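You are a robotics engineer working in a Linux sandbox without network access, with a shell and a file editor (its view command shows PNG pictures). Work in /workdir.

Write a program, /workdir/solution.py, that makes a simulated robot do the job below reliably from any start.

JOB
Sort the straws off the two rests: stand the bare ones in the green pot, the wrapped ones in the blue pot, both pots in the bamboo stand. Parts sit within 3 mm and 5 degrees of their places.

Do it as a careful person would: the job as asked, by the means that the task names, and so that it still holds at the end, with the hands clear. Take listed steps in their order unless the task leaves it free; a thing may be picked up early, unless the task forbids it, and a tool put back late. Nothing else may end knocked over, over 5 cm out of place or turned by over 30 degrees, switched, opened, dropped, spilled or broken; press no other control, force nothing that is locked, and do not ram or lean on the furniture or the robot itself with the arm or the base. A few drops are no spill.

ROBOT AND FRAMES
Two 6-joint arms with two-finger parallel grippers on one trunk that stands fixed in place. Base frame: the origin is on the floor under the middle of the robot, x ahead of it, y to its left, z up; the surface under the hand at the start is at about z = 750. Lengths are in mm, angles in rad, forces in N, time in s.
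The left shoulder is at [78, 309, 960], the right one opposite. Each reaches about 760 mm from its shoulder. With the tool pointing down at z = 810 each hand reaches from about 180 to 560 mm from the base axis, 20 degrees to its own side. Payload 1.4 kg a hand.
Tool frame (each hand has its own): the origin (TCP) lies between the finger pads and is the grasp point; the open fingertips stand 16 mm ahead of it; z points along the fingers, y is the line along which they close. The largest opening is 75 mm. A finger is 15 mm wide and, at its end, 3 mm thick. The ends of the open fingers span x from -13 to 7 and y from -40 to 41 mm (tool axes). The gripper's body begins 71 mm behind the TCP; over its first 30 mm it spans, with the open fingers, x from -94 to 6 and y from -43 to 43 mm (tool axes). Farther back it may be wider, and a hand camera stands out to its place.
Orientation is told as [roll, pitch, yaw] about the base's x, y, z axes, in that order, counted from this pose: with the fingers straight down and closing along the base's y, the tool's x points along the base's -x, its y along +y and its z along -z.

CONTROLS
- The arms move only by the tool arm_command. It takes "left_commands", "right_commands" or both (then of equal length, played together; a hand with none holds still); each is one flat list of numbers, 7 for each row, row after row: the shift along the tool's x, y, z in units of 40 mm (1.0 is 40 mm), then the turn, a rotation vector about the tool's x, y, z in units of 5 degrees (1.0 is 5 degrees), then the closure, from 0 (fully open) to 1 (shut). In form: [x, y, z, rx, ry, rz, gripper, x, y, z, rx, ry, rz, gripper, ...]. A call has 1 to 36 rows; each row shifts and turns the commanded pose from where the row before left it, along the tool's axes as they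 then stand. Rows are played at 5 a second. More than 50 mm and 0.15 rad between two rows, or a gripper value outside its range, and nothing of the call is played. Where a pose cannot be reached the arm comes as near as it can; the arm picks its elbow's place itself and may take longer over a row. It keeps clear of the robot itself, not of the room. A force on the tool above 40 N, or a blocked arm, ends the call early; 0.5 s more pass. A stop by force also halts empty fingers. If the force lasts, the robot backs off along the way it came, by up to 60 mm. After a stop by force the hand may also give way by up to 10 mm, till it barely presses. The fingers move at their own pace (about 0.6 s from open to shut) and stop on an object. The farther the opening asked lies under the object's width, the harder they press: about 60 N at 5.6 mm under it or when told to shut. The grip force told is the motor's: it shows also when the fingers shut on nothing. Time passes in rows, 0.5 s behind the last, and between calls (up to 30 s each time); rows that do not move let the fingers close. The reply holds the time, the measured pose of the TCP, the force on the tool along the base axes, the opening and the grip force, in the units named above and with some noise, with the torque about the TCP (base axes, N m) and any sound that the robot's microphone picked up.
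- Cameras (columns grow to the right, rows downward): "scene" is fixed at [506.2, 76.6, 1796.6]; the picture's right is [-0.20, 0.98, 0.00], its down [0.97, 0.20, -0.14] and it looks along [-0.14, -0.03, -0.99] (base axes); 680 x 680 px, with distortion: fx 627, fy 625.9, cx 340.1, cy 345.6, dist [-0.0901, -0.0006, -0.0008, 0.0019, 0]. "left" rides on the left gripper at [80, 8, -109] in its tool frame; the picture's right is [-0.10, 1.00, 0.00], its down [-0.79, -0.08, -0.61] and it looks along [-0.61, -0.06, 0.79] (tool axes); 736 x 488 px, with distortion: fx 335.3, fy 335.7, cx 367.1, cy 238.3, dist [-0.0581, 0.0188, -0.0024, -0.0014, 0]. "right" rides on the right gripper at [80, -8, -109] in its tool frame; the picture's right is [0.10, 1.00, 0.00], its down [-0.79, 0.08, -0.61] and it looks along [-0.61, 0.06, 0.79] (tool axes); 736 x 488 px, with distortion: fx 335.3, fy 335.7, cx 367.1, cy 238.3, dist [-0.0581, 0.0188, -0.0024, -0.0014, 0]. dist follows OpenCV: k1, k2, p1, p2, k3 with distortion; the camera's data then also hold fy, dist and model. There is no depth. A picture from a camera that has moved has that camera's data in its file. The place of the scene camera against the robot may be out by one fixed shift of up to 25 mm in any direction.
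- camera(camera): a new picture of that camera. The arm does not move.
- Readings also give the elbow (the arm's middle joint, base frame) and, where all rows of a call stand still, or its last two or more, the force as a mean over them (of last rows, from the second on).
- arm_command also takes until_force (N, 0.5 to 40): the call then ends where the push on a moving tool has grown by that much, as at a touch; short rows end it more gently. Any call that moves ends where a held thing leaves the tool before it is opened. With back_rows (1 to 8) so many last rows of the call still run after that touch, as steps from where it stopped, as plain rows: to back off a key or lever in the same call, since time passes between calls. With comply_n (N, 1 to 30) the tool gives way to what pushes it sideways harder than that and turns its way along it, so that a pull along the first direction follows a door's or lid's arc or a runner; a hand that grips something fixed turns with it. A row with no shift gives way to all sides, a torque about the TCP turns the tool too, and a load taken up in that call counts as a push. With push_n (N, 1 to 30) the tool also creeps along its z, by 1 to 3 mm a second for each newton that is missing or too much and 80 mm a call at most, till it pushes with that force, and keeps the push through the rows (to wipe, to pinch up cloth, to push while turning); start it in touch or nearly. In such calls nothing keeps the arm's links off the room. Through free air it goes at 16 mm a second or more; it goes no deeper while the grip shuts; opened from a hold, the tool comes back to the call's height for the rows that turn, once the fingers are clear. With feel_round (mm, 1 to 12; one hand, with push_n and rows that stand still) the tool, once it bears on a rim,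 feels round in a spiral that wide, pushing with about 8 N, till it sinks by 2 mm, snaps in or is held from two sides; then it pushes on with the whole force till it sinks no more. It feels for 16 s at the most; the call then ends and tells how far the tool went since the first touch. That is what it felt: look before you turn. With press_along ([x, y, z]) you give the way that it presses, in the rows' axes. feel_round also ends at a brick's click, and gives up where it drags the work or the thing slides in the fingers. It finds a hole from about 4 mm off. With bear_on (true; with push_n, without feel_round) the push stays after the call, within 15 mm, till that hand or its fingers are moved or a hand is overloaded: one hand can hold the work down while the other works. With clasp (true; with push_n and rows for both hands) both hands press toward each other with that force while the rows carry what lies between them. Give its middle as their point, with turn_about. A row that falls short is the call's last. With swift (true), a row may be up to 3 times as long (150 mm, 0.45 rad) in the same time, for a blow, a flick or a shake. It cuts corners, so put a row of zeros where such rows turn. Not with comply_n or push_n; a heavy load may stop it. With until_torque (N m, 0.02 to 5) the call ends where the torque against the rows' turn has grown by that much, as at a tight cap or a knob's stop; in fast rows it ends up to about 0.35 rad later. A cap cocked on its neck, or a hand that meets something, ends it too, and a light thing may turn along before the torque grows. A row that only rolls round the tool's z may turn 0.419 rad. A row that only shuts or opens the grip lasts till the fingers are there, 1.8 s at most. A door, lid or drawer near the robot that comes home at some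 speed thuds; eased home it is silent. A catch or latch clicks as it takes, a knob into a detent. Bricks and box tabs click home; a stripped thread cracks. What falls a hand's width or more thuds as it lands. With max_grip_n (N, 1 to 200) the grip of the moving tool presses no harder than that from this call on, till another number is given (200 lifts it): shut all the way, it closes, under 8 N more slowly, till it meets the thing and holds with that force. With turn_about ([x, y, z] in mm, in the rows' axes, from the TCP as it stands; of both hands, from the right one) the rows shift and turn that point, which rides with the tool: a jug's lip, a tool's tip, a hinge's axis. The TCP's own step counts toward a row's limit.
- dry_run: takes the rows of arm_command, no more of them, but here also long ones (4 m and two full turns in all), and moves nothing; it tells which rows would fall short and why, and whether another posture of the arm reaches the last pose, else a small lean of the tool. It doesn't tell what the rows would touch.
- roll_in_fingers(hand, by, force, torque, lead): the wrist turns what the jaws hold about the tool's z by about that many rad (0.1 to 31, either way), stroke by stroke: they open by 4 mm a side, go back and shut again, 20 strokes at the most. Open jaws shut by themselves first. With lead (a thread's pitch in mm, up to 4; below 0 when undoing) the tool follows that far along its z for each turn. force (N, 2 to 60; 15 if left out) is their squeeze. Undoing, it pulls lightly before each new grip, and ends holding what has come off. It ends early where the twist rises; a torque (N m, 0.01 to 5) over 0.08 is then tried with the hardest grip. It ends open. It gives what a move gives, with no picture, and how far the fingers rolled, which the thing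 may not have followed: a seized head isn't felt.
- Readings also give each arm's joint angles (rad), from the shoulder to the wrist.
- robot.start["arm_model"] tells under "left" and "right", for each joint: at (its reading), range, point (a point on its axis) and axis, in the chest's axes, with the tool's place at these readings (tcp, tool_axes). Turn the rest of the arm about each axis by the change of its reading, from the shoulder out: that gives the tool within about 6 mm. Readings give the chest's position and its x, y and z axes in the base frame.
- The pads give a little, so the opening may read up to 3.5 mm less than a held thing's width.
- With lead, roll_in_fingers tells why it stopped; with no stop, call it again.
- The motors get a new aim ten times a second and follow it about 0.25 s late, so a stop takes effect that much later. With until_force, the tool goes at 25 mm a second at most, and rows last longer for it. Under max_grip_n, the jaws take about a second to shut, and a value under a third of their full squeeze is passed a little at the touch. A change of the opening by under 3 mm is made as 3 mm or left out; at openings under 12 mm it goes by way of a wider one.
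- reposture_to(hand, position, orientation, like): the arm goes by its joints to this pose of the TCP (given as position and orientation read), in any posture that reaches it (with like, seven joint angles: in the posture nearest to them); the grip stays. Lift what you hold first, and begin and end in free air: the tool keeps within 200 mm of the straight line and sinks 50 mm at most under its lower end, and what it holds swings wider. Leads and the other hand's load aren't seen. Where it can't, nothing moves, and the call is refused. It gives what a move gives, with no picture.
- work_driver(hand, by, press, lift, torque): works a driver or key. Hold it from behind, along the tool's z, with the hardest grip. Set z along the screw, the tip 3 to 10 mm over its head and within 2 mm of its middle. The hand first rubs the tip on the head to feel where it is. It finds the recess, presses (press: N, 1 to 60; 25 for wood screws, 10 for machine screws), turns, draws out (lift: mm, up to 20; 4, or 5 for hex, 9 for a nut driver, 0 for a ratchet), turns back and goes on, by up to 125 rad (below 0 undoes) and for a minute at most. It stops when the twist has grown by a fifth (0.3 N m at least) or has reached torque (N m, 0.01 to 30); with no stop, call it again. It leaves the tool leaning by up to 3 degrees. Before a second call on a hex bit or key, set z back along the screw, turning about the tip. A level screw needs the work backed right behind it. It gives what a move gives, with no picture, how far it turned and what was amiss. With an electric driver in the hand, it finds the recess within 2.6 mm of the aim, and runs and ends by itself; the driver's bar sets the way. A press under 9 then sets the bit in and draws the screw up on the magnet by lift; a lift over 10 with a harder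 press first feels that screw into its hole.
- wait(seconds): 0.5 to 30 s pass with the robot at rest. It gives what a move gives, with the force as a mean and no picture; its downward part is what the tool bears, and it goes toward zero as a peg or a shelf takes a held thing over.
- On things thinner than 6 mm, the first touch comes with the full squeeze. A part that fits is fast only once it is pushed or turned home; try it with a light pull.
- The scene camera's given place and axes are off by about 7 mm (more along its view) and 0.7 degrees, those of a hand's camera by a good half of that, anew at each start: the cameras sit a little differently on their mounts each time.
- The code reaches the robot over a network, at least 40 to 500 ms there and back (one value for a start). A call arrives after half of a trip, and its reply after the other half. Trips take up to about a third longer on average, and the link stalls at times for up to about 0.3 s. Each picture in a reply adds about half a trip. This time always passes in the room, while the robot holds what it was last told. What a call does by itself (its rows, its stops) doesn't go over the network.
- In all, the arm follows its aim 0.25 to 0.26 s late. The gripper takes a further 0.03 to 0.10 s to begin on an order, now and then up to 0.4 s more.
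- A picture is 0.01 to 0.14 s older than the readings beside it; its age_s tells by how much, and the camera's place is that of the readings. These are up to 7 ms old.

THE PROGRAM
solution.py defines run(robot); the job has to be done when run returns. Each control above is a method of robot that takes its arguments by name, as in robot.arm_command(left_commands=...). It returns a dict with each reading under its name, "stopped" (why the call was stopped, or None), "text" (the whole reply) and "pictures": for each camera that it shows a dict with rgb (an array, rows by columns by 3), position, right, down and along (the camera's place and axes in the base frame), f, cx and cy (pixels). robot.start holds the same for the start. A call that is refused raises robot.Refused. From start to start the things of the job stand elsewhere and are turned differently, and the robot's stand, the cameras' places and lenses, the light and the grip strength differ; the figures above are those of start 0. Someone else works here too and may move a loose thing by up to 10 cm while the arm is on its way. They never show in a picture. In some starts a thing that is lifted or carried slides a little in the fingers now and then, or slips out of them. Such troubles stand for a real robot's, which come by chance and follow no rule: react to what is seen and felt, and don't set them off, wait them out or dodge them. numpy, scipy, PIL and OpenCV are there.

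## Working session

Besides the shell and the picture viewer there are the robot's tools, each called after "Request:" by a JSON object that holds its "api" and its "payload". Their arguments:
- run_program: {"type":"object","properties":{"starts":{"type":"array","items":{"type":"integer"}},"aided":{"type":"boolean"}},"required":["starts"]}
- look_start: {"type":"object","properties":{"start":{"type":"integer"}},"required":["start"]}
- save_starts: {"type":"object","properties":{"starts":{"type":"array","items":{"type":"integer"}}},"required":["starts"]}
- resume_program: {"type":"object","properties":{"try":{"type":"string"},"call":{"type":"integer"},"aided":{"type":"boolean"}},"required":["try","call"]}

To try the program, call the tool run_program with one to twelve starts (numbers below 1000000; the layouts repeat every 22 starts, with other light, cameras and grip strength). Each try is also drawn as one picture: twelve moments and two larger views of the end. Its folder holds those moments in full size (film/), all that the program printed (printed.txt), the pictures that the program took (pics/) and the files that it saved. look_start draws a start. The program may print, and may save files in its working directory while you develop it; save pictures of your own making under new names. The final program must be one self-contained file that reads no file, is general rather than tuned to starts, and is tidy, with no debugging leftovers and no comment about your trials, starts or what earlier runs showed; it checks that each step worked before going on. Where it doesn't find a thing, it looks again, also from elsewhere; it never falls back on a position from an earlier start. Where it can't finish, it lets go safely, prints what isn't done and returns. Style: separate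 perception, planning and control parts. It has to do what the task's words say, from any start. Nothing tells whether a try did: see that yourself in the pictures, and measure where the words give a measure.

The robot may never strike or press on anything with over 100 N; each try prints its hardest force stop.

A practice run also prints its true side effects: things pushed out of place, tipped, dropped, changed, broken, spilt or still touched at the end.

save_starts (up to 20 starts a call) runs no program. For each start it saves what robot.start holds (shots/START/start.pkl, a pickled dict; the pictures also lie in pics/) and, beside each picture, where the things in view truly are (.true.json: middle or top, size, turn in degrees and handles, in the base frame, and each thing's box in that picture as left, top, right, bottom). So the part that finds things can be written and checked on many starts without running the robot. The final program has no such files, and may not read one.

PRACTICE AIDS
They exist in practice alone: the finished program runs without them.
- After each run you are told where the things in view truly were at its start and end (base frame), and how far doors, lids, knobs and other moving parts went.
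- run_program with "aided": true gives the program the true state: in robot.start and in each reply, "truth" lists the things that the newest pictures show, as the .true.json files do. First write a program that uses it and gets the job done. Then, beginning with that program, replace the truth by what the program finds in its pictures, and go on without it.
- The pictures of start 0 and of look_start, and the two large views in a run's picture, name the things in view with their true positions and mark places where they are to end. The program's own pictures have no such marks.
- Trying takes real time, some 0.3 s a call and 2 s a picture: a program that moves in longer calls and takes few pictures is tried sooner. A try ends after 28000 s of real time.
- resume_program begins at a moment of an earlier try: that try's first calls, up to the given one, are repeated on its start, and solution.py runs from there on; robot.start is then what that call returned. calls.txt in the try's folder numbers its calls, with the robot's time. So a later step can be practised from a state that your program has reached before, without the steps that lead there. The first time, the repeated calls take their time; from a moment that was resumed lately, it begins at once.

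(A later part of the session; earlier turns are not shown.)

```bash
cd /workdir/dev; cat src/1_geometry.py src/2_models.py
```

```text
"""Sort straws into two pots and stand the pots in the bamboo stand.

The parts of the file, in order: geometry, models of the things, perception,
planning, control and the task. Lengths are in mm and angles in rad.
"""
import collections
import contextlib
import functools
import itertools

import cv2
import numpy as np
from scipy.ndimage import gaussian_filter1d, map_coordinates, maximum_filter1d
from scipy.spatial import ConvexHull
from scipy.spatial.transform import Rotation

# ============================================================================
# Geometry: poses, convex shapes and the arms' kinematics
# ============================================================================

TABLE = 750.0
DEG = np.pi / 180
UP = np.array([0.0, 0.0, 1.0])
HANDS = ("left", "right")
SIDE = {"left": 1, "right": -1}
TOOL_DOWN = np.diag([-1.0, 1.0, -1.0, 1.0])
FULL_OPENING = 75.0
JOINT_LOW = np.array([-2.583, -1.536, 0.52, -1.536, 0.035, -2.059])  # the elbow stays a little bent
JOINT_HIGH = np.array([3.019, 2.059, 3.054, 1.536, 3.107, 2.059])


def unit(vector):
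    return vector / (np.linalg.norm(vector, axis=-1, keepdims=True) + 1e-12)


def shift(x=0.0, y=0.0, z=0.0):
    pose = np.eye(4)
    pose[:3, 3] = x, y, z
    return pose


def turn(axis, angle):
    i, j = {"x": (1, 2), "y": (2, 0), "z": (0, 1)}[axis]
    pose = np.eye(4)
    pose[i, i] = pose[j, j] = np.cos(angle)
    pose[j, i] = np.sin(angle)
    pose[i, j] = -pose[j, i]
    return pose


def inverse(pose):
    result = np.eye(4)
    result[:3, :3] = pose[:3, :3].T
    result[:3, 3] = -pose[:3, :3].T @ pose[:3, 3]
    return result


def apply(pose, points):
    return np.asarray(points, float) @ pose[:3, :3].T + pose[:3, 3]


def from_twist(twist):
    """The pose given by a rotation vector and a shift."""
    pose = shift(*twist[3:])
    pose[:3, :3] = Rotation.from_rotvec(twist[:3]).as_matrix()
    return pose


def to_twist(pose):
    return np.r_[Rotation.from_matrix(pose[:3, :3]).as_rotvec(), pose[:3, 3]]


def from_axes(axes, origin):
    pose = shift(*origin)
    pose[:3, :3] = Rotation.from_matrix(np.transpose(axes)).as_matrix()
    return pose


def between(first, second, share):
    return first @ from_twist(to_twist(inverse(first) @ second) * share)


def tool_pose(point, heading, pitch):
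    """Fingers down at pitch 0, level along the heading at a quarter turn."""
    return shift(*point) @ turn("z", heading) @ turn("y", -pitch) @ TOOL_DOWN


def bearing(vector):
    return np.arctan2(vector[1], vector[0])


def box(xs, ys, zs):
    return np.array(list(itertools.product(xs, ys, zs)), float)


def ring(radius, height, angles):
    return np.stack([radius * np.cos(angles), radius * np.sin(angles), np.full(len(angles), height)], 1)


def rings(*levels):
    """Corners of a round shape about z, from (radius, height) pairs."""
    return np.vstack([ring(radius, height, np.arange(16) * np.pi / 8) for radius, height in levels])


class Convex:
    """A convex solid, kept as its corners and its bounding planes."""

    def __init__(self, corners):
        self.corners = np.asarray(corners, float)
        self.planes = np.unique(ConvexHull(self.corners).equations.round(5), axis=0)

    def heights(self, points):
        return points @ self.planes[:, :3].T + self.planes[:, 3]

    def distance(self, points):
        """Never more than the true distance; negative inside."""
        return self.heights(points).max(-1)

    def blocks(self, points, eye, margin):
        """Which lines of sight from the eye to the points cross the solid, grown by the margin."""
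        start = self.heights(eye) - margin
        slope = self.heights(points) - margin - start
        crossing = -start / np.where(abs(slope) < 1e-9, 1e-9, slope)
        enter = np.where(slope < 0, crossing, 0).max(-1)
        leave = np.where(slope >= 0, crossing, 1).min(-1)
        return np.maximum(enter, 0) < np.minimum(leave, 1)


# What the readings miss, with its spread: joint offsets, place and tilt of the arm's base,
# sag of three joints, link lengths, and a remainder at the tool that changes with the posture.
OFFSET, BASE, SAG, LINK, REMAINDER = slice(0, 6), slice(6, 11), slice(11, 14), slice(14, 17), slice(17, 23)
ERROR_SPREAD = np.r_[np.array([0.5, 1.5, 3.5, 2.0, 1.2, 2.5]) * DEG, 12, 5, 5, 0.3 * DEG, 0.7 * DEG,
                     np.array([0.7, 0.7, 0.5]) * DEG, 1.5, 1.5, 1.5, np.full(3, 0.15 * DEG), np.full(3, 0.6)]
NO_ERROR = np.zeros(len(ERROR_SPREAD))


def arm_base(side):
    return np.array([60.0, 300.0 * side, 960.0])


def arm_frames(side, joints, error=NO_ERROR):
    """Frames of the shoulder, the elbow, the wrist and the tool."""
    levers = np.sin(np.cumsum(joints[1:4]))
    q = joints + error[OFFSET]
    q[1:4] += error[SAG] * levers
    base, link = error[BASE], error[LINK]
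    shoulder = (shift(*(arm_base(side) + base[:3])) @ turn("x", base[3]) @ turn("y", base[4])
                @ turn("z", -side * q[0]) @ shift(20) @ turn("y", q[1]))
    elbow = shoulder @ shift(z=264 + link[0]) @ turn("y", q[2] - np.pi / 2)
    wrist = elbow @ shift(245 + link[1], 0, 60) @ turn("y", q[3] - np.pi / 2)
    tool = (wrist @ shift(z=-74) @ turn("x", side * (q[4] - np.pi / 2)) @ turn("z", side * q[5])
            @ shift(-44, 0, link[2] - 166.3) @ TOOL_DOWN)
    if error[REMAINDER].any():
        tool = tool @ from_twist(error[REMAINDER])
    return shoulder, elbow, wrist, tool


def ideal_joints(side, pose):
    """Joint angles of an arm without errors for a tool pose, or None beyond its reach."""
    centre = apply(pose, [-44, 0, -166.3]) - arm_base(side)
    azimuth = bearing(centre)
    wrist = turn("z", -azimuth) @ pose @ TOOL_DOWN
    pitch = np.arctan2(wrist[0, 2], wrist[2, 2])
    out = np.hypot(centre[0], centre[1]) - 20 + 74 * np.sin(pitch)
    rise = centre[2] + 74 * np.cos(pitch)
    upper, fore, span = 264.0, np.hypot(245, 60), np.hypot(out, rise)
    if not 50 < span < upper + fore:
        return None
    shoulder = np.arctan2(out, rise) - np.arccos((upper ** 2 + span ** 2 - fore ** 2) / (2 * upper * span))
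    elbow = np.arccos((span ** 2 - upper ** 2 - fore ** 2) / (2 * upper * fore)) + np.arctan2(60, 245)
    return np.array([-side * azimuth, shoulder, elbow, pitch + np.pi - shoulder - elbow,
                     np.pi / 2 - side * np.arcsin(np.clip(wrist[1, 2], -1, 1)),
                     side * np.arctan2(wrist[1, 0], wrist[1, 1])])


def solve_joints(side, pose, error, margin=0.06):
    """Joint readings at which the tool truly has the pose, or None outside the joints' range."""
    aim = shift(*-error[BASE][:3]) @ pose
    for _ in range(3):
        joints = ideal_joints(side, aim)
        if joints is None:
            return None
        joints = joints - error[OFFSET]
        aim = pose @ inverse(arm_frames(side, joints, error)[3]) @ aim
    inside = (joints > JOINT_LOW + margin).all() and (joints < JOINT_HIGH - margin).all()
    return joints if inside else None


# ============================================================================
# Models of the things: their solids, and the edges that they show in a picture
# ============================================================================

GREY, WHITE, GREEN, BLUE = range(4)  # picture channels in which edges are sought


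def edge_rows(points, tangents, brighter, channel):
    """One row for each edge point: place, direction, way to the brighter side, channel."""
    columns = [np.broadcast_to(column, points.shape) for column in (points, tangents, brighter)]
    return np.hstack(columns + [np.full((len(points), 1), channel)])


def line_edge(start, end, count, brighter, channel=GREY):
    start, end = np.array(start, float), np.array(end, float)
    points = start + (np.arange(count)[:, None] + 0.5) / count * (end - start)
    return edge_rows(points, unit(end - start), np.array(brighter, float), channel)


def arc_edge(centre, radius, angles, outward, upward, channel=GREY):
    out = ring(1.0, 0.0, angles)
    return edge_rows(centre + radius * out, np.cross(UP, out), outward * out + upward * UP, channel)


class Body:
    """Something rigid whose pose in its parent's frame is estimated."""

    size = 6
    parts = ()
    slack = 0.1  # how much thicker or thinner than its model it may look

    def __init__(self, name, state, parent=None):
        self.name, self.state, self.parent = name, state, parent

    @property
    def pose(self):
        return self.state if self.parent is None else self.parent.pose @ self.state

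    @property
    def place(self):
        return self.pose[:3, 3]

    @property
    def axis(self):
        return self.pose[:3, 2]

    def lineage(self):
        return [self] + ([] if self.parent is None else self.parent.lineage())

    def moved(self, state, step):
        pose = shift(*(state[:3, 3] + step[3:]))
        pose[:3, :3] = Rotation.from_rotvec(step[:3]).as_matrix() @ state[:3, :3]
        return pose

    def motion(self):
        """The body's turn and shift, along the world's axes, for a unit step of each of its unknowns."""
        return np.eye(6) if self.parent is None else np.kron(np.eye(2), self.parent.pose[:3, :3])

    def edges(self, eye):
        return np.zeros((0, 10))

    def distance(self, points):
        local = apply(inverse(self.pose), points)
        return np.min([part.distance(local) for part in self.parts], axis=0)


class Stand(Body):
    """The bamboo block; x runs along it."""

    HALF_LENGTH, HALF_WIDTH, HEIGHT = 124.9, 51.8, 30.0
    HOLE_OFFSET, HOLE_RADIUS, HOLE_FLOOR = 62.4, 32.4, 8.0
    PATTERN_HEIGHT, PATTERN_TURNS = HEIGHT, np.arange(0, 180, 4) * DEG
    parts = (Convex(box((-HALF_LENGTH, HALF_LENGTH), (-HALF_WIDTH, HALF_WIDTH), (0, HEIGHT))),)

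    def holes(self):
        """Middles of the two holes' floors, from right to left."""
        holes = apply(self.pose, [[way * self.HOLE_OFFSET, 0, self.HOLE_FLOOR] for way in (-1, 1)])
        return holes[np.argsort(holes[:, 1])]

    def edges(self, eye):
        x, y, z = self.HALF_LENGTH, self.HALF_WIDTH, self.HEIGHT
        rows = []
        for way in (-1, 1):
            rows += [line_edge([5 - x, way * y, z], [x - 5, way * y, z], 24, [0, -way, 0]),
                     line_edge([way * x, 5 - y, z], [way * x, y - 5, z], 12, [-way, 0, 0]),
                     arc_edge([way * self.HOLE_OFFSET, 0, z], self.HOLE_RADIUS, np.arange(24) * np.pi / 12, 1, 0)]
        return np.vstack(rows)

    @classmethod
    def pattern(cls, x, y):
        """Brightness from above, and where it counts."""
        outside = np.maximum(abs(x) - cls.HALF_LENGTH, abs(y) - cls.HALF_WIDTH)
        hole = np.hypot(abs(x) - cls.HOLE_OFFSET, y) < cls.HOLE_RADIUS
        return (outside < 0) * (1 - 0.45 * hole), outside < 14


class Rest(Body):
    """A plate with two notched ribs; the straws lie along its y."""

    HALF_X, HALF_Y, PLATE = 94.9, 84.9, 5.7
    RIB_OFFSET, RIB_HALF, RIB_TOP = 65.0, 3.9, 22.0
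    NOTCHES, STRAW_HEIGHT = 31.0 * (np.arange(6) - 2.5), 21.8
    PATTERN_HEIGHT, PATTERN_TURNS = 10.0, np.arange(0, 180, 4) * DEG
    parts = (Convex(box((-HALF_X, HALF_X), (-HALF_Y, HALF_Y), (0, PLATE))),
             Convex(box((-HALF_X, HALF_X), (RIB_OFFSET - RIB_HALF, RIB_OFFSET + RIB_HALF), (0, RIB_TOP))),
             Convex(box((-HALF_X, HALF_X), (-RIB_OFFSET - RIB_HALF, RIB_HALF - RIB_OFFSET), (0, RIB_TOP))))

    def notch_pose(self, notch, drawn=0.0):
        """The pose in the rest of a straw that lies in that notch, shifted along itself."""
        return shift(notch, drawn, self.STRAW_HEIGHT) @ turn("x", np.pi / 2)

    def edges(self, eye):
        x, y, z = self.HALF_X, self.HALF_Y, self.PLATE
        rows = []
        for way in (-1, 1):
            if way * eye[0] < x:
                rows.append(line_edge([way * x, -50, z], [way * x, 50, z], 10, [-way, 0, 0]))
            if way * eye[1] < y + 0.3 * eye[2]:
                rows.append(line_edge([8 - x, way * y, z], [x - 8, way * y, z], 22, [0, -way, 0]))
            for tooth, flank in itertools.product(self.NOTCHES[1:] - 15.5, (-1, 1)):
                rib = way * self.RIB_OFFSET + flank * self.RIB_HALF
                rows.append(line_edge([tooth - 7, rib, self.RIB_TOP], [tooth + 7, rib, self.RIB_TOP], 2, [0, -flank, 0]))
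        points = np.vstack(rows)
        shaded = self.parts[1].blocks(points[:, :3], eye, 1.5) | self.parts[2].blocks(points[:, :3], eye, 1.5)
        return points[~shaded | (points[:, 2] > z)]

    @classmethod
    def pattern(cls, x, y):
        outside = np.maximum(abs(x) - cls.HALF_X, abs(y) - cls.HALF_Y)
        notch = abs(x[..., None] - cls.NOTCHES).min(-1) < 8
        rib = abs(abs(y) - cls.RIB_OFFSET) < cls.RIB_HALF
        return (outside < 0) * (1 + 0.4 * rib), (outside < 14) & ~notch


class Pot(Body):
    """A tapered paper pot; its origin is the middle of its foot."""

    FOOT_RADIUS, TOP_RADIUS, RIM_RADIUS, HEIGHT, FLOOR = 28.06, 40.2, 41.2, 148.4, 4.0
    BAND = (9.4, 135.7)
    PATTERN_HEIGHT, PATTERN_TURNS = HEIGHT, (0.0,)
    parts = (Convex(rings((FOOT_RADIUS, 0), (RIM_RADIUS, HEIGHT))),)

    def __init__(self, name, state, parent=None):
        super().__init__(name, state, parent)
        self.colour, self.straws = None, []
        self.tried, self.sets = False, 0
        self.squeeze = 1.0  # how far a grip flattens it along its y

    @property
    def slack(self):
        return 0.3 if self.parent is None else 1.5

    @classmethod
    def radius(cls, height):
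        return cls.FOOT_RADIUS + (cls.TOP_RADIUS - cls.FOOT_RADIUS) * height / cls.HEIGHT

    def edges(self, eye):
        scale = np.array([1, self.squeeze, 1])
        eye = eye / scale
        facing, ratio = bearing(eye), self.radius(eye[2]) / np.hypot(eye[0], eye[1])
        rows = [np.zeros((0, 10))]
        if self.colour is not None and ratio < 0.7:
            half = np.arccos(ratio)
            for out in ring(1.0, 0.0, facing + np.array([-half, half])):
                low, high = (out * self.radius(z) + z * UP for z in (15, 128))
                rows.append(line_edge(low, high, 14, -out, self.colour))
            angles = facing + np.linspace(-0.7, 0.7, 10) * half
            for height, upward in zip(self.BAND, (1, -1)):
                if abs(eye[2] - height) < 2 * np.hypot(eye[0], eye[1]):
                    rows.append(arc_edge(height * UP, self.radius(height), angles, 0, upward, self.colour))
        if eye[2] > self.HEIGHT + 30:
            angles = facing + np.pi + np.linspace(-1, 1, 32) * (1.3 if eye[2] < 600 else 3.04)
            rows.append(arc_edge(self.HEIGHT * UP, self.RIM_RADIUS, angles, -1, 0, WHITE))
        return np.vstack(rows) * np.r_[scale, np.ones(7)]

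    @classmethod
    def pattern(cls, x, y):
        outside = np.hypot(x, y) - cls.RIM_RADIUS
        return (outside < 0) * (1 + 0.5 * (outside > -5)), (outside < 12) & (outside > -18)


class Sheaf(Body):
    """The room that straws standing in a pot may take up above its rim."""

    def __init__(self, pot, *newcomers):
        super().__init__("sheaf", pot.pose)
        self.top = pot.FLOOR + max(2 * straw.half for straw in [*pot.straws, *newcomers])
        radius = pot.RIM_RADIUS + 0.36 * (self.top - pot.HEIGHT)
        self.parts = (Convex(rings((pot.RIM_RADIUS, pot.HEIGHT), (radius, self.top - 12), (radius - 8, self.top))),)


class Straw(Body):
    """A bare (black) or wrapped (white) straw along its own z."""

    def __init__(self, wrapped, state, parent=None):
        super().__init__("wrapped straw" if wrapped else "bare straw", state, parent)
        self.wrapped, self.tries = wrapped, 0
        # It is brighter or darker than its ground, and can be told from it at some least contrast.
        self.sign, self.channel, self.contrast = (1, WHITE, 25) if wrapped else (-1, GREY, 8)
        self.radius, self.half, self.slack = (3.9, 110.0, 0.6) if wrapped else (3.4, 100.0, 0.3)
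        self.parts = (Convex(rings((self.radius, -self.half), (self.radius, self.half))),)

    def ends(self):
        return apply(self.pose, [-self.half * UP, self.half * UP])

    def edges(self, eye):
        across = unit(np.cross(UP, eye))
        reach = 56 if isinstance(self.parent, Rest) and not self.wrapped else self.half - 14
        count = int(reach / np.clip(np.linalg.norm(eye) / 80, 3, 5))
        return np.vstack([line_edge(out * self.radius - reach * UP, out * self.radius + reach * UP,
                                    count, -self.sign * out, self.channel) for out in (across, -across)])


class Fingers(Body):
    """The outline of the fully open fingers, from which a hand camera's mount is measured."""

    # Stretches of one finger's outline (x, y beyond its pad, z), points on each, way to the background.
    OUTLINE = (((5.4, -0.2, 14.7), (5.8, 2.7, 15.4), 2, (0, 0, 1)),
               ((5.8, 2.7, 15.4), (5.9, 7.6, -12.0), 8, (0, 1, 0)),
               ((5.9, 7.6, -12.0), (6.0, 22.1, -46.9), 12, (0, 1, 0)),
               ((1.0, 0.1, 15.2), (-5.4, 0.1, 14.8), 2, (0, -1, 0)),
               ((-5.4, 0.1, 14.8), (-19.4, 0.2, -0.7), 8, (0, -1, 0)),
               ((-19.4, 0.2, -0.7), (-49.2, 2.4, -32.6), 8, (0, -1, 0)))

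    def edges(self, eye):
        pad = np.array([0, FULL_OPENING / 2, 0])
        return np.vstack([line_edge((pad + start) * mirror, (pad + end) * mirror, count, mirror * way)
                          for start, end, count, way in self.OUTLINE
                          for mirror in np.array([[1, 1, 1], [1, -1, 1]])])


class Hand(Body):
    """A gripper on its arm; the unknowns are the errors of the arm's readings."""

    size = len(ERROR_SPREAD)
    # One finger in two convex pieces (x, y beyond its pad, z).
    FINGER = (np.vstack([box((6.5, -8), (0, 3), (16,)), box((6.5, -31), (0, 8), (-12,))]),
              np.vstack([box((6.5, -31), (0, 8), (-12,)), box((6.5, -52), (0, 17), (-33,)),
                         box((6.5, -92), (0, 26), (-54, -66))]))
    BODY = Convex(box((8, -96), (-52, 52), (-55, -82)))
    MOTORS = Convex(box((-12, -76), (-32, 32), (-82, -200)))
    LENS = Convex(apply(shift(80, 0, -109) @ turn("y", -37.6 * DEG), box((-12, 12), (-21, 21), (-22, 1))))
    STALK = Convex(box((-12, 80), (-12, 12), (-124, -112)))
    UPPER_ARM = Convex(box((-40, 40), (-45, 45), (-30, 300)))
    FOREARM = Convex(box((-35, 285), (-45, 45), (-35, 100)))
    WRIST = Convex(box((-45, 45), (-45, 45), (-110, 35)))
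    WRIST_MOTOR = Convex(box((30, 92), (-31, 31), (-105, -43)))

    def __init__(self, name):
        super().__init__(name, NO_ERROR)
        self.side, self.joints, self.opening = SIDE[name], None, FULL_OPENING

    @property
    def pose(self):
        return arm_frames(self.side, self.joints, self.state)[3]

    @property
    def parts(self):
        return self.fingers(self.opening) + [self.BODY, self.MOTORS, self.LENS, self.STALK]

    @classmethod
    def fingers(cls, opening):
        return [Convex((piece + [0, opening / 2, 0]) * [1, way, 1]) for piece in cls.FINGER for way in (1, -1)]

    def links(self, joints):
        """The arm's links, each as a pose and a solid."""
        shoulder, elbow, wrist, _ = arm_frames(self.side, joints, self.state)
        return [(shoulder, self.UPPER_ARM), (elbow, self.FOREARM), (wrist, self.WRIST), (wrist, self.WRIST_MOTOR)]

    def moved(self, state, step):
        return state + step

    def motion(self):
        pose, steps = self.pose, np.diag(ERROR_SPREAD * 1e-3)
        twists = [to_twist(inverse(pose) @ arm_frames(self.side, self.joints, self.state + step)[3]) for step in steps]
        return np.kron(np.eye(2), pose[:3, :3]) @ np.transpose(twists) / np.diag(steps)
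```

```bash
cd /workdir/dev; cat src/3_perception.py
```

```text
# ============================================================================
# Perception: pictures, the estimate of the world, and finding things
# ============================================================================


def spread(turns, shifts):
    """Standard deviations of a pose, from degrees and millimetres."""
    return np.r_[np.broadcast_to(turns, 3) * DEG, np.broadcast_to(shifts, 3)]


def picture_pose(picture):
    return from_axes([picture["right"], picture["down"], picture["along"]], picture["position"])


def read_pose(reply, hand):
    pose = shift(*reply[hand + "_position"])
    pose[:3, :3] = Rotation.from_euler("xyz", reply[hand + "_orientation"]).as_matrix()
    return pose @ TOOL_DOWN


class View:
    """A picture together with the camera that took it."""

    def __init__(self, picture, camera):
        self.lens, self.camera = picture, camera
        self.rgb = cv2.GaussianBlur(np.asarray(picture["rgb"], np.float32), (0, 0), 0.7)
        red, green, blue = np.moveaxis(self.rgb, -1, 0)
        self.channels = ((red + green + blue) / 3, blue, 2 * (green - np.maximum(red, blue)), 1.5 * blue - 2 * red)

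    def project(self, points):
        """Pixels of points in the world; far outside the picture for those that it cannot show."""
        local = apply(inverse(self.camera.pose), points)
        x, y = np.moveaxis(local[..., :2] / np.maximum(local[..., 2:], 1), -1, 0)
        k1, k2, p1, p2, _ = self.lens["dist"]
        square = x * x + y * y
        gain = 1 + k1 * square + k2 * square ** 2
        pixels = np.stack([self.lens["f"] * (x * gain + 2 * p1 * x * y + p2 * (square + 2 * x * x)) + self.lens["cx"],
                           self.lens["fy"] * (y * gain + 2 * p2 * x * y + p1 * (square + 2 * y * y)) + self.lens["cy"]], -1)
        return np.where(((local[..., 2] > 20) & (square < 2.2))[..., None], pixels, -1e3)

    def inside(self, pixels, border=4):
        return ((pixels > border) & (pixels < np.array(self.rgb.shape[1::-1]) - border - 1)).all(-1)

    def sample(self, channel, pixels):
        return map_coordinates(self.channels[channel], [pixels[..., 1], pixels[..., 0]], order=1, mode="nearest")

    def shows(self, points, hidden):
        """Which points fall in the picture, on pixels that are not hidden."""
        pixels = self.project(points)
        columns, rows = np.moveaxis(np.clip(pixels, 0, np.array(hidden.shape[::-1]) - 1).round().astype(int), -1, 0)
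        return self.inside(pixels) & ~hidden[rows, columns]

    def steps(self, pixels, normals, channels, reach):
        """The rise in brightness across each edge, at offsets up to the reach along its normal."""
        offsets = np.arange(-reach - 1, reach + 1.01, 0.5)
        tangents = normals[:, ::-1] * [1, -1]
        spots = (pixels[:, None, None] + offsets[:, None, None] * normals[:, None, None]
                 + np.array([-1.5, 0, 1.5])[:, None] * tangents[:, None, None])
        profiles = np.zeros(spots.shape[:2])
        for channel in np.unique(channels):
            profiles[channels == channel] = self.sample(int(channel), spots[channels == channel]).mean(-1)
        return offsets[2:-2], profiles[:, 4:] - profiles[:, :-4]


class Outline:
    """The edges that some bodies should show in a view, and how they shift with the unknowns."""

    def __init__(self, world, view, bodies):
        eye = view.camera.place
        rows, owners = [], []
        for index, body in enumerate(bodies):
            pose = body.pose
            local = body.edges(apply(inverse(pose), eye))
            rows.append(np.hstack([apply(pose, local[:, :3]), local[:, 3:6] @ pose[:3, :3].T,
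                                   local[:, 6:9] @ pose[:3, :3].T, local[:, 9:], local[:, 2:3]]))
            owners += [index] * len(local)
        rows, owners = np.vstack(rows), np.array(owners, int)
        shown = world.visible(view, rows[:, :3], [bodies[index] for index in owners])
        rows, self.owners = rows[shown], owners[shown]
        points, self.channels = rows[:, :3], rows[:, 9]
        self.pixels = view.project(points)
        flow = np.stack([view.project(points + 0.1 * axis) - self.pixels for axis in np.eye(3)], -1) / 0.1
        self.normals = unit(np.einsum("nij,nj->ni", flow, rows[:, 3:6])[:, ::-1] * [1, -1])
        self.normals *= np.sign(np.einsum("ni,nij,nj->n", self.normals, flow, rows[:, 6:9]))[:, None]
        gradient = np.einsum("ni,nij->nj", self.normals, flow)
        self.jacobian = np.zeros((len(points), len(world.covariance)))
        for body, slot in world.slots().items():
            carried = np.array([body in other.lineage() for other in bodies], float)[self.owners]
            sign = carried - (body in view.camera.lineage())
            if sign.any():
                twists = np.hstack([np.cross(points - body.place, gradient), gradient])
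                self.jacobian[:, slot] = sign[:, None] * twists @ body.motion()
        # Each body may look thicker or thinner than its model, more so toward one end.
        swell = np.eye(len(bodies))[self.owners] * [body.slack for body in bodies] * np.linalg.norm(gradient, axis=1)[:, None]
        self.swell = np.hstack([swell, swell * rows[:, 10:] / 80])


class World:
    """A Kalman filter over the poses of all things and cameras and the errors of both arms."""

    EDGE_NOISE, EDGE_STEP, INLIER = 0.8, 7.0, 1.3

    def __init__(self, start):
        self.bodies, self.covariance = [], np.zeros((0, 0))
        self.random = np.random.default_rng(0)
        self.hands = {name: self.add(Hand(name), ERROR_SPREAD) for name in HANDS}
        self.note(start)
        scene = Body("scene", picture_pose(start["pictures"]["scene"]))
        self.cameras = {"scene": self.add(scene, spread(0.7, 14))}
        for name, hand in self.hands.items():
            mount = inverse(read_pose(start, name)) @ picture_pose(start["pictures"][name])
            self.cameras[name] = self.add(Body(name + " camera", mount, hand), spread(0.3, 3.5))

    def note(self, reply):
        for name, hand in self.hands.items():
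            hand.joints = np.delete(np.array(reply[name + "_joint angles"], float), 2)
            hand.opening = float(np.clip(reply[name + "_grip_width"], 0, FULL_OPENING))

    def all(self, kind):
        return [body for body in self.bodies if isinstance(body, kind)]

    def things(self):
        return self.all((Stand, Rest, Pot, Straw))

    def other(self, hand):
        return next(other for other in self.hands.values() if other is not hand)

    def held(self, hand):
        return next((thing for thing in self.things() if thing.parent is hand), None)

    def slots(self):
        ends = np.cumsum([body.size for body in self.bodies])
        return {body: slice(end - body.size, end) for body, end in zip(self.bodies, ends)}

    def add(self, body, deviation):
        self.bodies.append(body)
        self.covariance = np.pad(self.covariance, (0, body.size))
        self.loosen(body, deviation)
        return body

    def remove(self, body):
        slot = self.slots()[body]
        self.covariance = np.delete(np.delete(self.covariance, slot, 0), slot, 1)
        self.bodies.remove(body)

    def loosen(self, body, deviation):
        """Add to the doubt about a body. A held thing turns about the grasp point."""
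        slot, root = self.slots()[body], np.diag(deviation)
        if isinstance(body.parent, Hand) and body in self.things():
            root[3:] += np.cross(root[:3].T, body.state[:3, 3]).T
        self.covariance[slot, slot] += root @ root.T + 1e-9 * np.eye(body.size)

    def put(self, body, pose, deviation, parent=None, source=None):
        """Give a body a new pose. It shares the errors of the source: the camera or hand that told the pose."""
        if body in self.bodies:
            self.remove(body)
        body.parent, body.state = parent, pose if parent is None else inverse(parent.pose) @ pose
        self.add(body, deviation)
        slots, sharing = self.slots(), np.eye(len(self.covariance))
        for link in source.lineage() if source else []:
            motion = link.motion()
            motion[3:] += np.cross(motion[:3].T, body.place - link.place).T
            sharing[slots[body], slots[link]] = motion * (deviation > 0)[:, None]
        self.covariance = sharing @ self.covariance @ sharing.T
        return body

    def snapshot(self):
        return {body: (body.state, body.parent) for body in self.bodies}, self.covariance.copy()

    def restore(self, snapshot):
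        self.bodies, self.covariance = list(snapshot[0]), snapshot[1].copy()
        for body, (state, parent) in snapshot[0].items():
            body.state, body.parent = state, parent

    def visible(self, view, points, owners=None):
        """Which points lie in the picture with nothing known in front of them."""
        shown = view.inside(view.project(points))
        eye = view.camera.place
        owners = [None] * len(points) if owners is None else owners
        solids = [(body, body.pose, part) for body in self.things() for part in body.parts]
        for hand in self.hands.values():
            own = view.camera.parent is hand
            pose = hand.pose
            solids += [(hand, pose, part) for part in (hand.parts[:-2] if own else hand.parts)]
            solids += [] if own else [(hand, *link) for link in hand.links(hand.joints)]
        for body, pose, part in solids:
            subject = shown & np.array([owner is not body and not isinstance(owner, Fingers) for owner in owners], bool)
            margin = 0.7 if not isinstance(body, Hand) else 1.5 if view.camera.parent is body else 6.0
            back = inverse(pose)
            shown[subject] = ~part.blocks(apply(back, points[subject]), apply(back, eye), margin)
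        return shown

    def observe(self, view, bodies=None):
        """Fit the estimate to a view. For each body in it, tell the share of its edges that was found."""
        bodies = self.things() if bodies is None else bodies
        if view.camera.parent is not None:
            self._renew_remainder(view.camera.parent)
        before = self.snapshot()
        shares = self._fit(view, bodies)
        missed = [body for body, share in shares.items() if share < FOUND]
        if missed:
            self.restore(before)
            others = [body for body in shares if body not in missed]
            if others:
                self._fit(view, others)
        return shares

    def _renew_remainder(self, hand):
        index = np.arange(len(self.covariance))[self.slots()[hand]][REMAINDER]
        self.covariance[index, :] = self.covariance[:, index] = 0
        self.covariance[index, index] = ERROR_SPREAD[REMAINDER] ** 2
        hand.state = np.r_[hand.state[:REMAINDER.start], NO_ERROR[REMAINDER]]

    def _fit(self, view, bodies):
        root = np.linalg.cholesky(self.covariance)
        slots, states = self.slots(), {body: body.state for body in self.bodies}

        def outline_at(guess):
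            step = root @ guess
            for body, slot in slots.items():
                body.state = body.moved(states[body], step[slot])
            return Outline(self, view, bodies)

        guess = np.zeros(len(root))
        outline = outline_at(guess)
        if len(outline.pixels) < 8:
            return {}
        for scale in (1.0, 0.3):
            if len(outline.pixels) >= 8:
                guess = guess + scale * self._search(view, outline, outline.jacobian @ root * scale)
                outline = outline_at(guess)
        swelling = np.zeros(2 * len(bodies))
        doubt = np.diag(np.r_[np.full(len(root), 0.01), swelling + 0.3])
        for width in (6.0, 4.0, 3.0, 2.5):
            slopes = np.hstack([outline.jacobian @ root, outline.swell])
            widths = np.minimum(np.hypot(width, 2 * np.sqrt(((slopes @ doubt) * slopes).sum(1))), 10)
            offsets, found = self._nearest_edges(view, outline, widths)
            step = np.zeros(len(doubt))
            for _ in range(5):
                weights = found / (1 + ((offsets - slopes @ step) * 4 / widths) ** 2) / self.EDGE_NOISE ** 2
                doubt = np.linalg.inv(slopes.T @ (slopes * weights[:, None]) + np.eye(len(doubt)))
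                step = doubt @ (slopes.T @ (weights * offsets) - np.r_[guess, swelling])
            guess, swelling = guess + step[:len(root)], swelling + step[len(root):]
            outline = outline_at(guess)
            outline.pixels += outline.normals * (outline.swell @ swelling)[:, None]
        covariance = root @ doubt[:len(root), :len(root)] @ root.T
        self.covariance = (covariance + covariance.T) / 2
        offsets, found = self._nearest_edges(view, outline, np.full(len(outline.pixels), 3.0))
        found &= abs(offsets) < self.INLIER
        return {body: found[outline.owners == index].mean() for index, body in enumerate(bodies)
                if (outline.owners == index).sum() >= 10}

    def _search(self, view, outline, slopes):
        """Seek, by ever narrower random draws, the step that lays the most edges on the picture's."""
        reach = int(min(3 * np.linalg.norm(slopes, axis=1).max(), 70))
        if reach < 4:
            return np.zeros(slopes.shape[1])
        offsets, steps = view.steps(outline.pixels, outline.normals, outline.channels, reach + 6)
        steps = np.clip(steps, 0, 30)
        ways = np.linalg.svd(slopes, full_matrices=False)[2][:10]
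        slopes, rows = slopes @ ways.T, np.arange(len(steps))
        mean, scatter = np.zeros(len(ways)), np.eye(len(ways))
        for blur in (9, 7, 5, 3, 2)[0 if reach > 15 else 2:]:
            support = gaussian_filter1d(maximum_filter1d(steps, 2 * blur + 1, axis=1), blur, axis=1)
            draws = self.random.multivariate_normal(mean, scatter, 2500 if reach > 15 else 600)
            columns = np.clip(((draws @ slopes.T - offsets[0]) * 2).round().astype(int), 0, len(offsets) - 1)
            scores = support[rows, columns].mean(1) - 0.02 * (draws ** 2).sum(1)
            best = draws[np.argsort(-scores)[:40]]
            mean, scatter = best[:10].mean(0), 1.5 * np.cov(best.T)
        return mean @ ways

    def _nearest_edges(self, view, outline, widths):
        offsets, steps = view.steps(outline.pixels, outline.normals, outline.channels, 12)
        peaks = (steps[:, 1:-1] >= steps[:, :-2]) & (steps[:, 1:-1] >= steps[:, 2:])
        nearness = np.exp(-0.5 * (offsets[1:-1] / widths[:, None]) ** 2)
        best = (steps[:, 1:-1] * peaks * nearness).argmax(1) + 1
        before, peak, after = (steps[np.arange(len(steps)), best + k] for k in (-1, 0, 1))
        offset = offsets[best] + 0.5 * np.clip(0.5 * (before - after) / np.minimum(before - 2 * peak + after, -1e-6), -1, 1)
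        return offset, (peak > self.EDGE_STEP) & (abs(offset) < 1.5 * widths)


FOUND, WELL_FOUND = 0.45, 0.6  # shares of its edges that show a thing to be where it was expected
ON_TABLE = spread((0, 0, 3), (6, 6, 0))
ON_STAND = spread((2, 2, 0), (6, 6, 1))
IN_NOTCH = spread((0.1, 0, 0.4), (0.7, 6, 0.2))
IN_FINGERS = spread((0.5, 1.5, 0.5), (1.5, 0.4, 1.5))
SLIP_OF_STRAW = spread((0, 6, 0), (0, 0, 1))
SLIP_OF_POT = spread((0.7, 2.5, 0.3), (3, 0.3, 2))
NUDGE = spread(0, (1, 1, 0))
STRAY_HINT, STRAY_PLAIN = 1.8, 3.5  # scores worth a closer look, if a straw is missing and if none is
WORK_AREA = ((200.0, 900.0), (-700.0, 700.0))
TOP_STEP, RIDGE_STEP = 2.5, 2.0  # mm to a pixel in views laid flat


def top_view(view, hidden, height, area, channel=GREY, step=TOP_STEP):
    """The view laid flat on a level plane: values, where they are not hidden, and the plane's points."""
    xs, ys = np.meshgrid(np.arange(*area[0], step), np.arange(*area[1], step), indexing="ij")
    points = np.stack([xs, ys, np.full(xs.shape, TABLE + height)], -1)
    return view.sample(channel, view.project(points)).astype(np.float32), view.shows(points, hidden), points


def cover(world, view, things=()):
    """The pixels that the arms and the given things cover."""
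    solids = [(thing.pose, part) for thing in things for part in thing.parts]
    for hand in world.hands.values():
        own = view.camera.parent is hand
        solids += [(hand.pose, part) for part in (hand.parts[:-3] if own else hand.parts)]
        solids += [] if own else hand.links(hand.joints)
    mask, back = np.zeros(view.rgb.shape[:2], np.uint8), inverse(view.camera.pose)
    for pose, part in solids:
        corners = apply(back @ pose, part.corners)
        if corners[:, 2].min() > 5:
            pixels = corners[:, :2] / corners[:, 2:] * view.lens["f"] + [view.lens["cx"], view.lens["cy"]]
            exact = view.project(apply(pose, part.corners))
            pixels = np.where(exact > -1e3, exact, pixels)
            cv2.fillConvexPoly(mask, cv2.convexHull(pixels.round().astype(np.int32)), 1)
    return cv2.dilate(mask, np.ones((5, 5), np.uint8)) > 0


def clutter(world):
    """The things that hide the table, or that could be taken for a stray straw."""
    return world.all((Pot, Straw)) + [Sheaf(pot) for pot in world.all(Pot) if pot.straws]


def ground_height(world, point):
    """The height of what a pot would stand on at that point."""
    for stand in world.all(Stand):
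        if np.linalg.norm((stand.holes() - point)[:, :2], axis=1).min() < 14:
            return TABLE + stand.HOLE_FLOOR
        if stand.distance(np.array([[*point[:2], TABLE + 10]]))[0] < 0:
            return TABLE + stand.HEIGHT
    return TABLE


def candidates(world, view, kind, area, count):
    """Poses on the table at which the view from above is most like that kind of thing."""
    rim = 60 if kind is Pot else 150
    area = [(low - rim, high + rim) for low, high in area]
    values, clear, points = top_view(view, cover(world, view), kind.PATTERN_HEIGHT, area, WHITE if kind is Pot else GREY)
    if not clear.any():
        return []
    values[~clear] = np.median(values[clear])
    values += world.random.normal(0, 3, values.shape).astype(np.float32)
    half = int(rim / TOP_STEP)
    xs, ys = np.mgrid[-half:half + 1, -half:half + 1] * TOP_STEP
    scores = []
    for angle in kind.PATTERN_TURNS:
        pattern, counts = kind.pattern(xs * np.cos(angle) + ys * np.sin(angle), ys * np.cos(angle) - xs * np.sin(angle))
        scores.append(cv2.matchTemplate(values, pattern.astype(np.float32), cv2.TM_CCOEFF_NORMED,
                                        mask=counts.astype(np.float32)))
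    scores, points = np.nan_to_num(scores), points[half:-half, half:-half]
    poses = []
    while len(poses) < count and scores.max() > 0.4:
        angle, row, column = np.unravel_index(scores.argmax(), scores.shape)
        poses.append(shift(*points[row, column, :2], TABLE) @ turn("z", kind.PATTERN_TURNS[angle]))
        scores[:, np.linalg.norm(points - points[row, column], axis=-1) < 45] = 0
    return poses


def locate(world, view, body, area=WORK_AREA):
    """Find a stand, a rest or a pot anywhere in the area, and enter it in the world."""
    rivals = [other.place for other in world.all(type(body)) if other is not body]
    before, best = world.snapshot(), (FOUND + 0.1, None)
    for pose in candidates(world, view, type(body), area, 3 + len(rivals)):
        if any(np.linalg.norm(pose[:2, 3] - place[:2]) < 60 for place in rivals):
            continue
        height = ground_height(world, pose[:3, 3]) if isinstance(body, Pot) else TABLE
        world.put(body, shift(z=height - TABLE) @ pose, ON_TABLE if height == TABLE else ON_STAND, source=view.camera)
        share = world.observe(view, [body]).get(body, 0)
        if share > best[0] + (0.15 if best[1] else 0):
            best = share, world.snapshot()
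        world.restore(before)
    if best[1]:
        world.restore(best[1])
    return best[1] is not None


def notch_contents(world, view, rest):
    """For each notch of a rest: "bare", "wrapped", "empty", or None where it is hidden."""
    contents, hidden = [], cover(world, view, [thing for thing in clutter(world) if thing.parent is not rest])
    for notch in rest.NOTCHES:
        line = np.array([[notch, y, rest.STRAW_HEIGHT] for y in np.linspace(-45, 45, 13)])
        points = apply(rest.pose, [line + [offset, 0, 0] for offset in (0, -11, 11)])
        seen = view.shows(points[0], hidden)
        if seen.sum() < 5:
            contents.append(None)
            continue
        middle, *beside = view.sample(WHITE, view.project(points))[:, seen]
        ratio = np.median(middle / np.maximum(np.max(beside, axis=0), 1))
        contents.append("bare" if ratio < 0.78 else "wrapped" if ratio > 1.3 else "empty")
    return contents


def wall_colour(world, view, pot):
    """GREEN or BLUE if the pot's wall clearly shows that colour in the view."""
    facing = bearing(apply(inverse(pot.pose), view.camera.place))
    points = apply(pot.pose, np.vstack([ring(pot.radius(z), z, facing + np.linspace(-0.6, 0.6, 5))
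                                        for z in range(30, 125, 12)]))
    points = points[world.visible(view, points, [pot] * len(points))]
    if len(points) < 12:
        return None
    columns, rows = view.project(points).round().astype(int).T
    red, green, blue = np.median(view.rgb[rows, columns], axis=0) + 1
    if green > 1.2 * red and green > 1.1 * blue:
        return GREEN
    return BLUE if blue > 1.45 * red and blue > 1.15 * green else None


def fit_lengthwise(world, view, straw, reach):
    """Slide a straw's estimate along its axis to where the view shows its ends."""
    along = np.arange(-straw.half - reach, straw.half + reach + 1)
    line = straw.place + along[:, None] * straw.axis
    across = (straw.radius + 3) * unit(np.cross(straw.axis, view.camera.place - straw.place))
    middle, *beside = straw.sign * view.sample(straw.channel, view.project(np.array([line, line + across, line - across])))
    shown = world.visible(view, line, [straw] * len(line))
    core = shown & (abs(along) < straw.half - reach)
    if core.sum() < 20:
        return
    # Where the ground is as dark or as bright as the straw, the view tells nothing.
    ground = np.max(beside, axis=0)
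    expected = np.median(middle[core]) - ground
    weights = np.clip(expected / straw.contrast - 1, 0, 1) * shown
    evidence = weights * np.clip(4 * (middle - ground) / np.maximum(expected, 1) - 1, -1, 1)
    offsets = np.arange(-reach, reach + 1)
    scores = np.convolve(evidence, np.ones(int(2 * straw.half) + 1), "valid") - 0.25 * abs(offsets)
    straw.state = straw.state @ shift(z=offsets[scores.argmax()])


def fit_held(world, views, thing, slip):
    """Fit a held thing to views; where it is not found, try it swung about the grasp. Tell the shares found."""
    before, best, snapshot = world.snapshot(), None, None
    for swing in (0, 0, 2, -2, 4, -4, 6, -6):
        world.restore(before)
        thing.state = turn("y", swing * slip[1]) @ thing.state
        world.loosen(thing, slip if best is None else 1.5 * slip + spread(0.7, 1.5))
        shares = {}
        for view in views:
            shares.update(world.observe(view))
        if best is None or shares.get(thing, 0) > max(best[thing] + 0.1, WELL_FOUND):
            best, snapshot = shares, world.snapshot()
        if best.get(thing, 1) > (WELL_FOUND if swing == 0 else 0.85):
            break
    world.restore(snapshot)
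    return best


def ridges(values, clear, angle, straw):
    """How much a line like that straw stands out at that angle, for each spot of a top view."""
    along, half = np.array([np.sin(angle), np.cos(angle)]), int(straw.half / RIDGE_STEP)
    beside = [cv2.warpAffine(values, np.c_[np.eye(2), way * 7 / RIDGE_STEP * along[::-1] * [1, -1]],
                             values.shape[::-1], borderMode=cv2.BORDER_REPLICATE) for way in (1, -1)]
    if straw.wrapped:
        contrast = (values - np.maximum(*beside) - 15) / 2
    else:  # a shadow on a bright ground is not dark enough
        contrast = np.minimum(*beside) - values - 0.5 * np.maximum(values - 60, 0)
    kernel = np.zeros((2 * half + 1, 2 * half + 1), np.float32)
    cv2.line(kernel, *[tuple((half + way * half * along).round().astype(int).tolist()) for way in (1, -1)], 1)
    return cv2.filter2D(np.clip(contrast, -4, 16) * clear, -1, kernel / kernel.sum())


class Baseline:
    """The scene camera's picture of the table without stray straws, as far as it has been seen."""

    def __init__(self, view, hidden):
        self.view, self.hidden = view, hidden

    def extend(self, view, hidden):
        rgb = np.where(hidden[..., None], self.view.lens["rgb"], view.lens["rgb"])
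        self.view, self.hidden = View(dict(view.lens, rgb=rgb), view.camera), self.hidden & hidden

    def strays(self, world, view, wrapped):
        """The likeliest straws of one kind that the view shows and the baseline does not, with a score each."""
        model, height = Straw(wrapped, None), 5.0
        values, clear, points = top_view(view, cover(world, view, clutter(world)), height, WORK_AREA, model.channel, RIDGE_STEP)
        before, seen, _ = top_view(self.view, self.hidden, height, WORK_AREA, model.channel, RIDGE_STEP)
        plain = np.zeros_like(seen)
        for rest in world.all(Rest):
            back = inverse(rest.pose)
            plain |= (abs(apply(back, points)[..., :2]) < (rest.HALF_X - 10, rest.RIB_OFFSET - 10)).all(-1)
            for rib in rest.parts[1:]:
                clear &= ~rib.blocks(apply(back, points), apply(back, view.camera.place), 3)
        angles = np.arange(0, 180, 2.5) * DEG
        scores = np.array([ridges(values, clear & (seen | plain), angle, model)
                           - cv2.dilate(ridges(before, clear & seen & ~plain, angle, model), np.ones((3, 3))).clip(0)
                           for angle in angles])
        for _ in range(3):
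            angle, row, column = np.unravel_index(scores.argmax(), scores.shape)
            pose = shift(*points[row, column]) @ turn("z", angles[angle]) @ turn("y", np.pi / 2)
            yield scores.max(), Straw(wrapped, pose)
            local = apply(inverse(pose), points)
            scores[:, (np.hypot(local[..., 0], local[..., 1]) < 12) & (abs(local[..., 2]) < 2 * model.half)] = 0


def name_pots(world, view, shares):
    """Give the pots that the view shows their colour."""
    for pot in world.all(Pot):
        colour = wall_colour(world, view, pot)
        if pot.colour is None and colour not in [other.colour for other in world.all(Pot)]:
            pot.colour, pot.name = colour, "green pot" if colour == GREEN else "blue pot"


def pinched(held):
    """The pose in the tool that a straw or a pot takes when the fingers close on it."""
    axis = unit(held[:3, 2] * [1, 0, 1])
    return from_axes([np.cross([0, 1, 0], axis), [0, 1, 0], axis], held[:3, 3] * [1, 0, 1])


def enters(straw, pot):
    """Whether the straw's lower end is inside the pot."""
    foot = min(apply(inverse(pot.pose), straw.ends()), key=lambda end: end[2])
    return foot[2] < pot.HEIGHT and np.hypot(foot[0], foot[1]) < pot.radius(foot[2]) + 6


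def sits(pot, hole, tolerance):
    """Whether the pot stands upright in the hole, its middle that near the hole's axis."""
    offset = apply(pot.pose, pot.HEIGHT / 2 * UP) - hole - pot.HEIGHT / 2 * UP
    return np.hypot(offset[0], offset[1]) < tolerance and abs(offset[2]) < 3 and pot.axis[2] > np.cos(3 * DEG)
```

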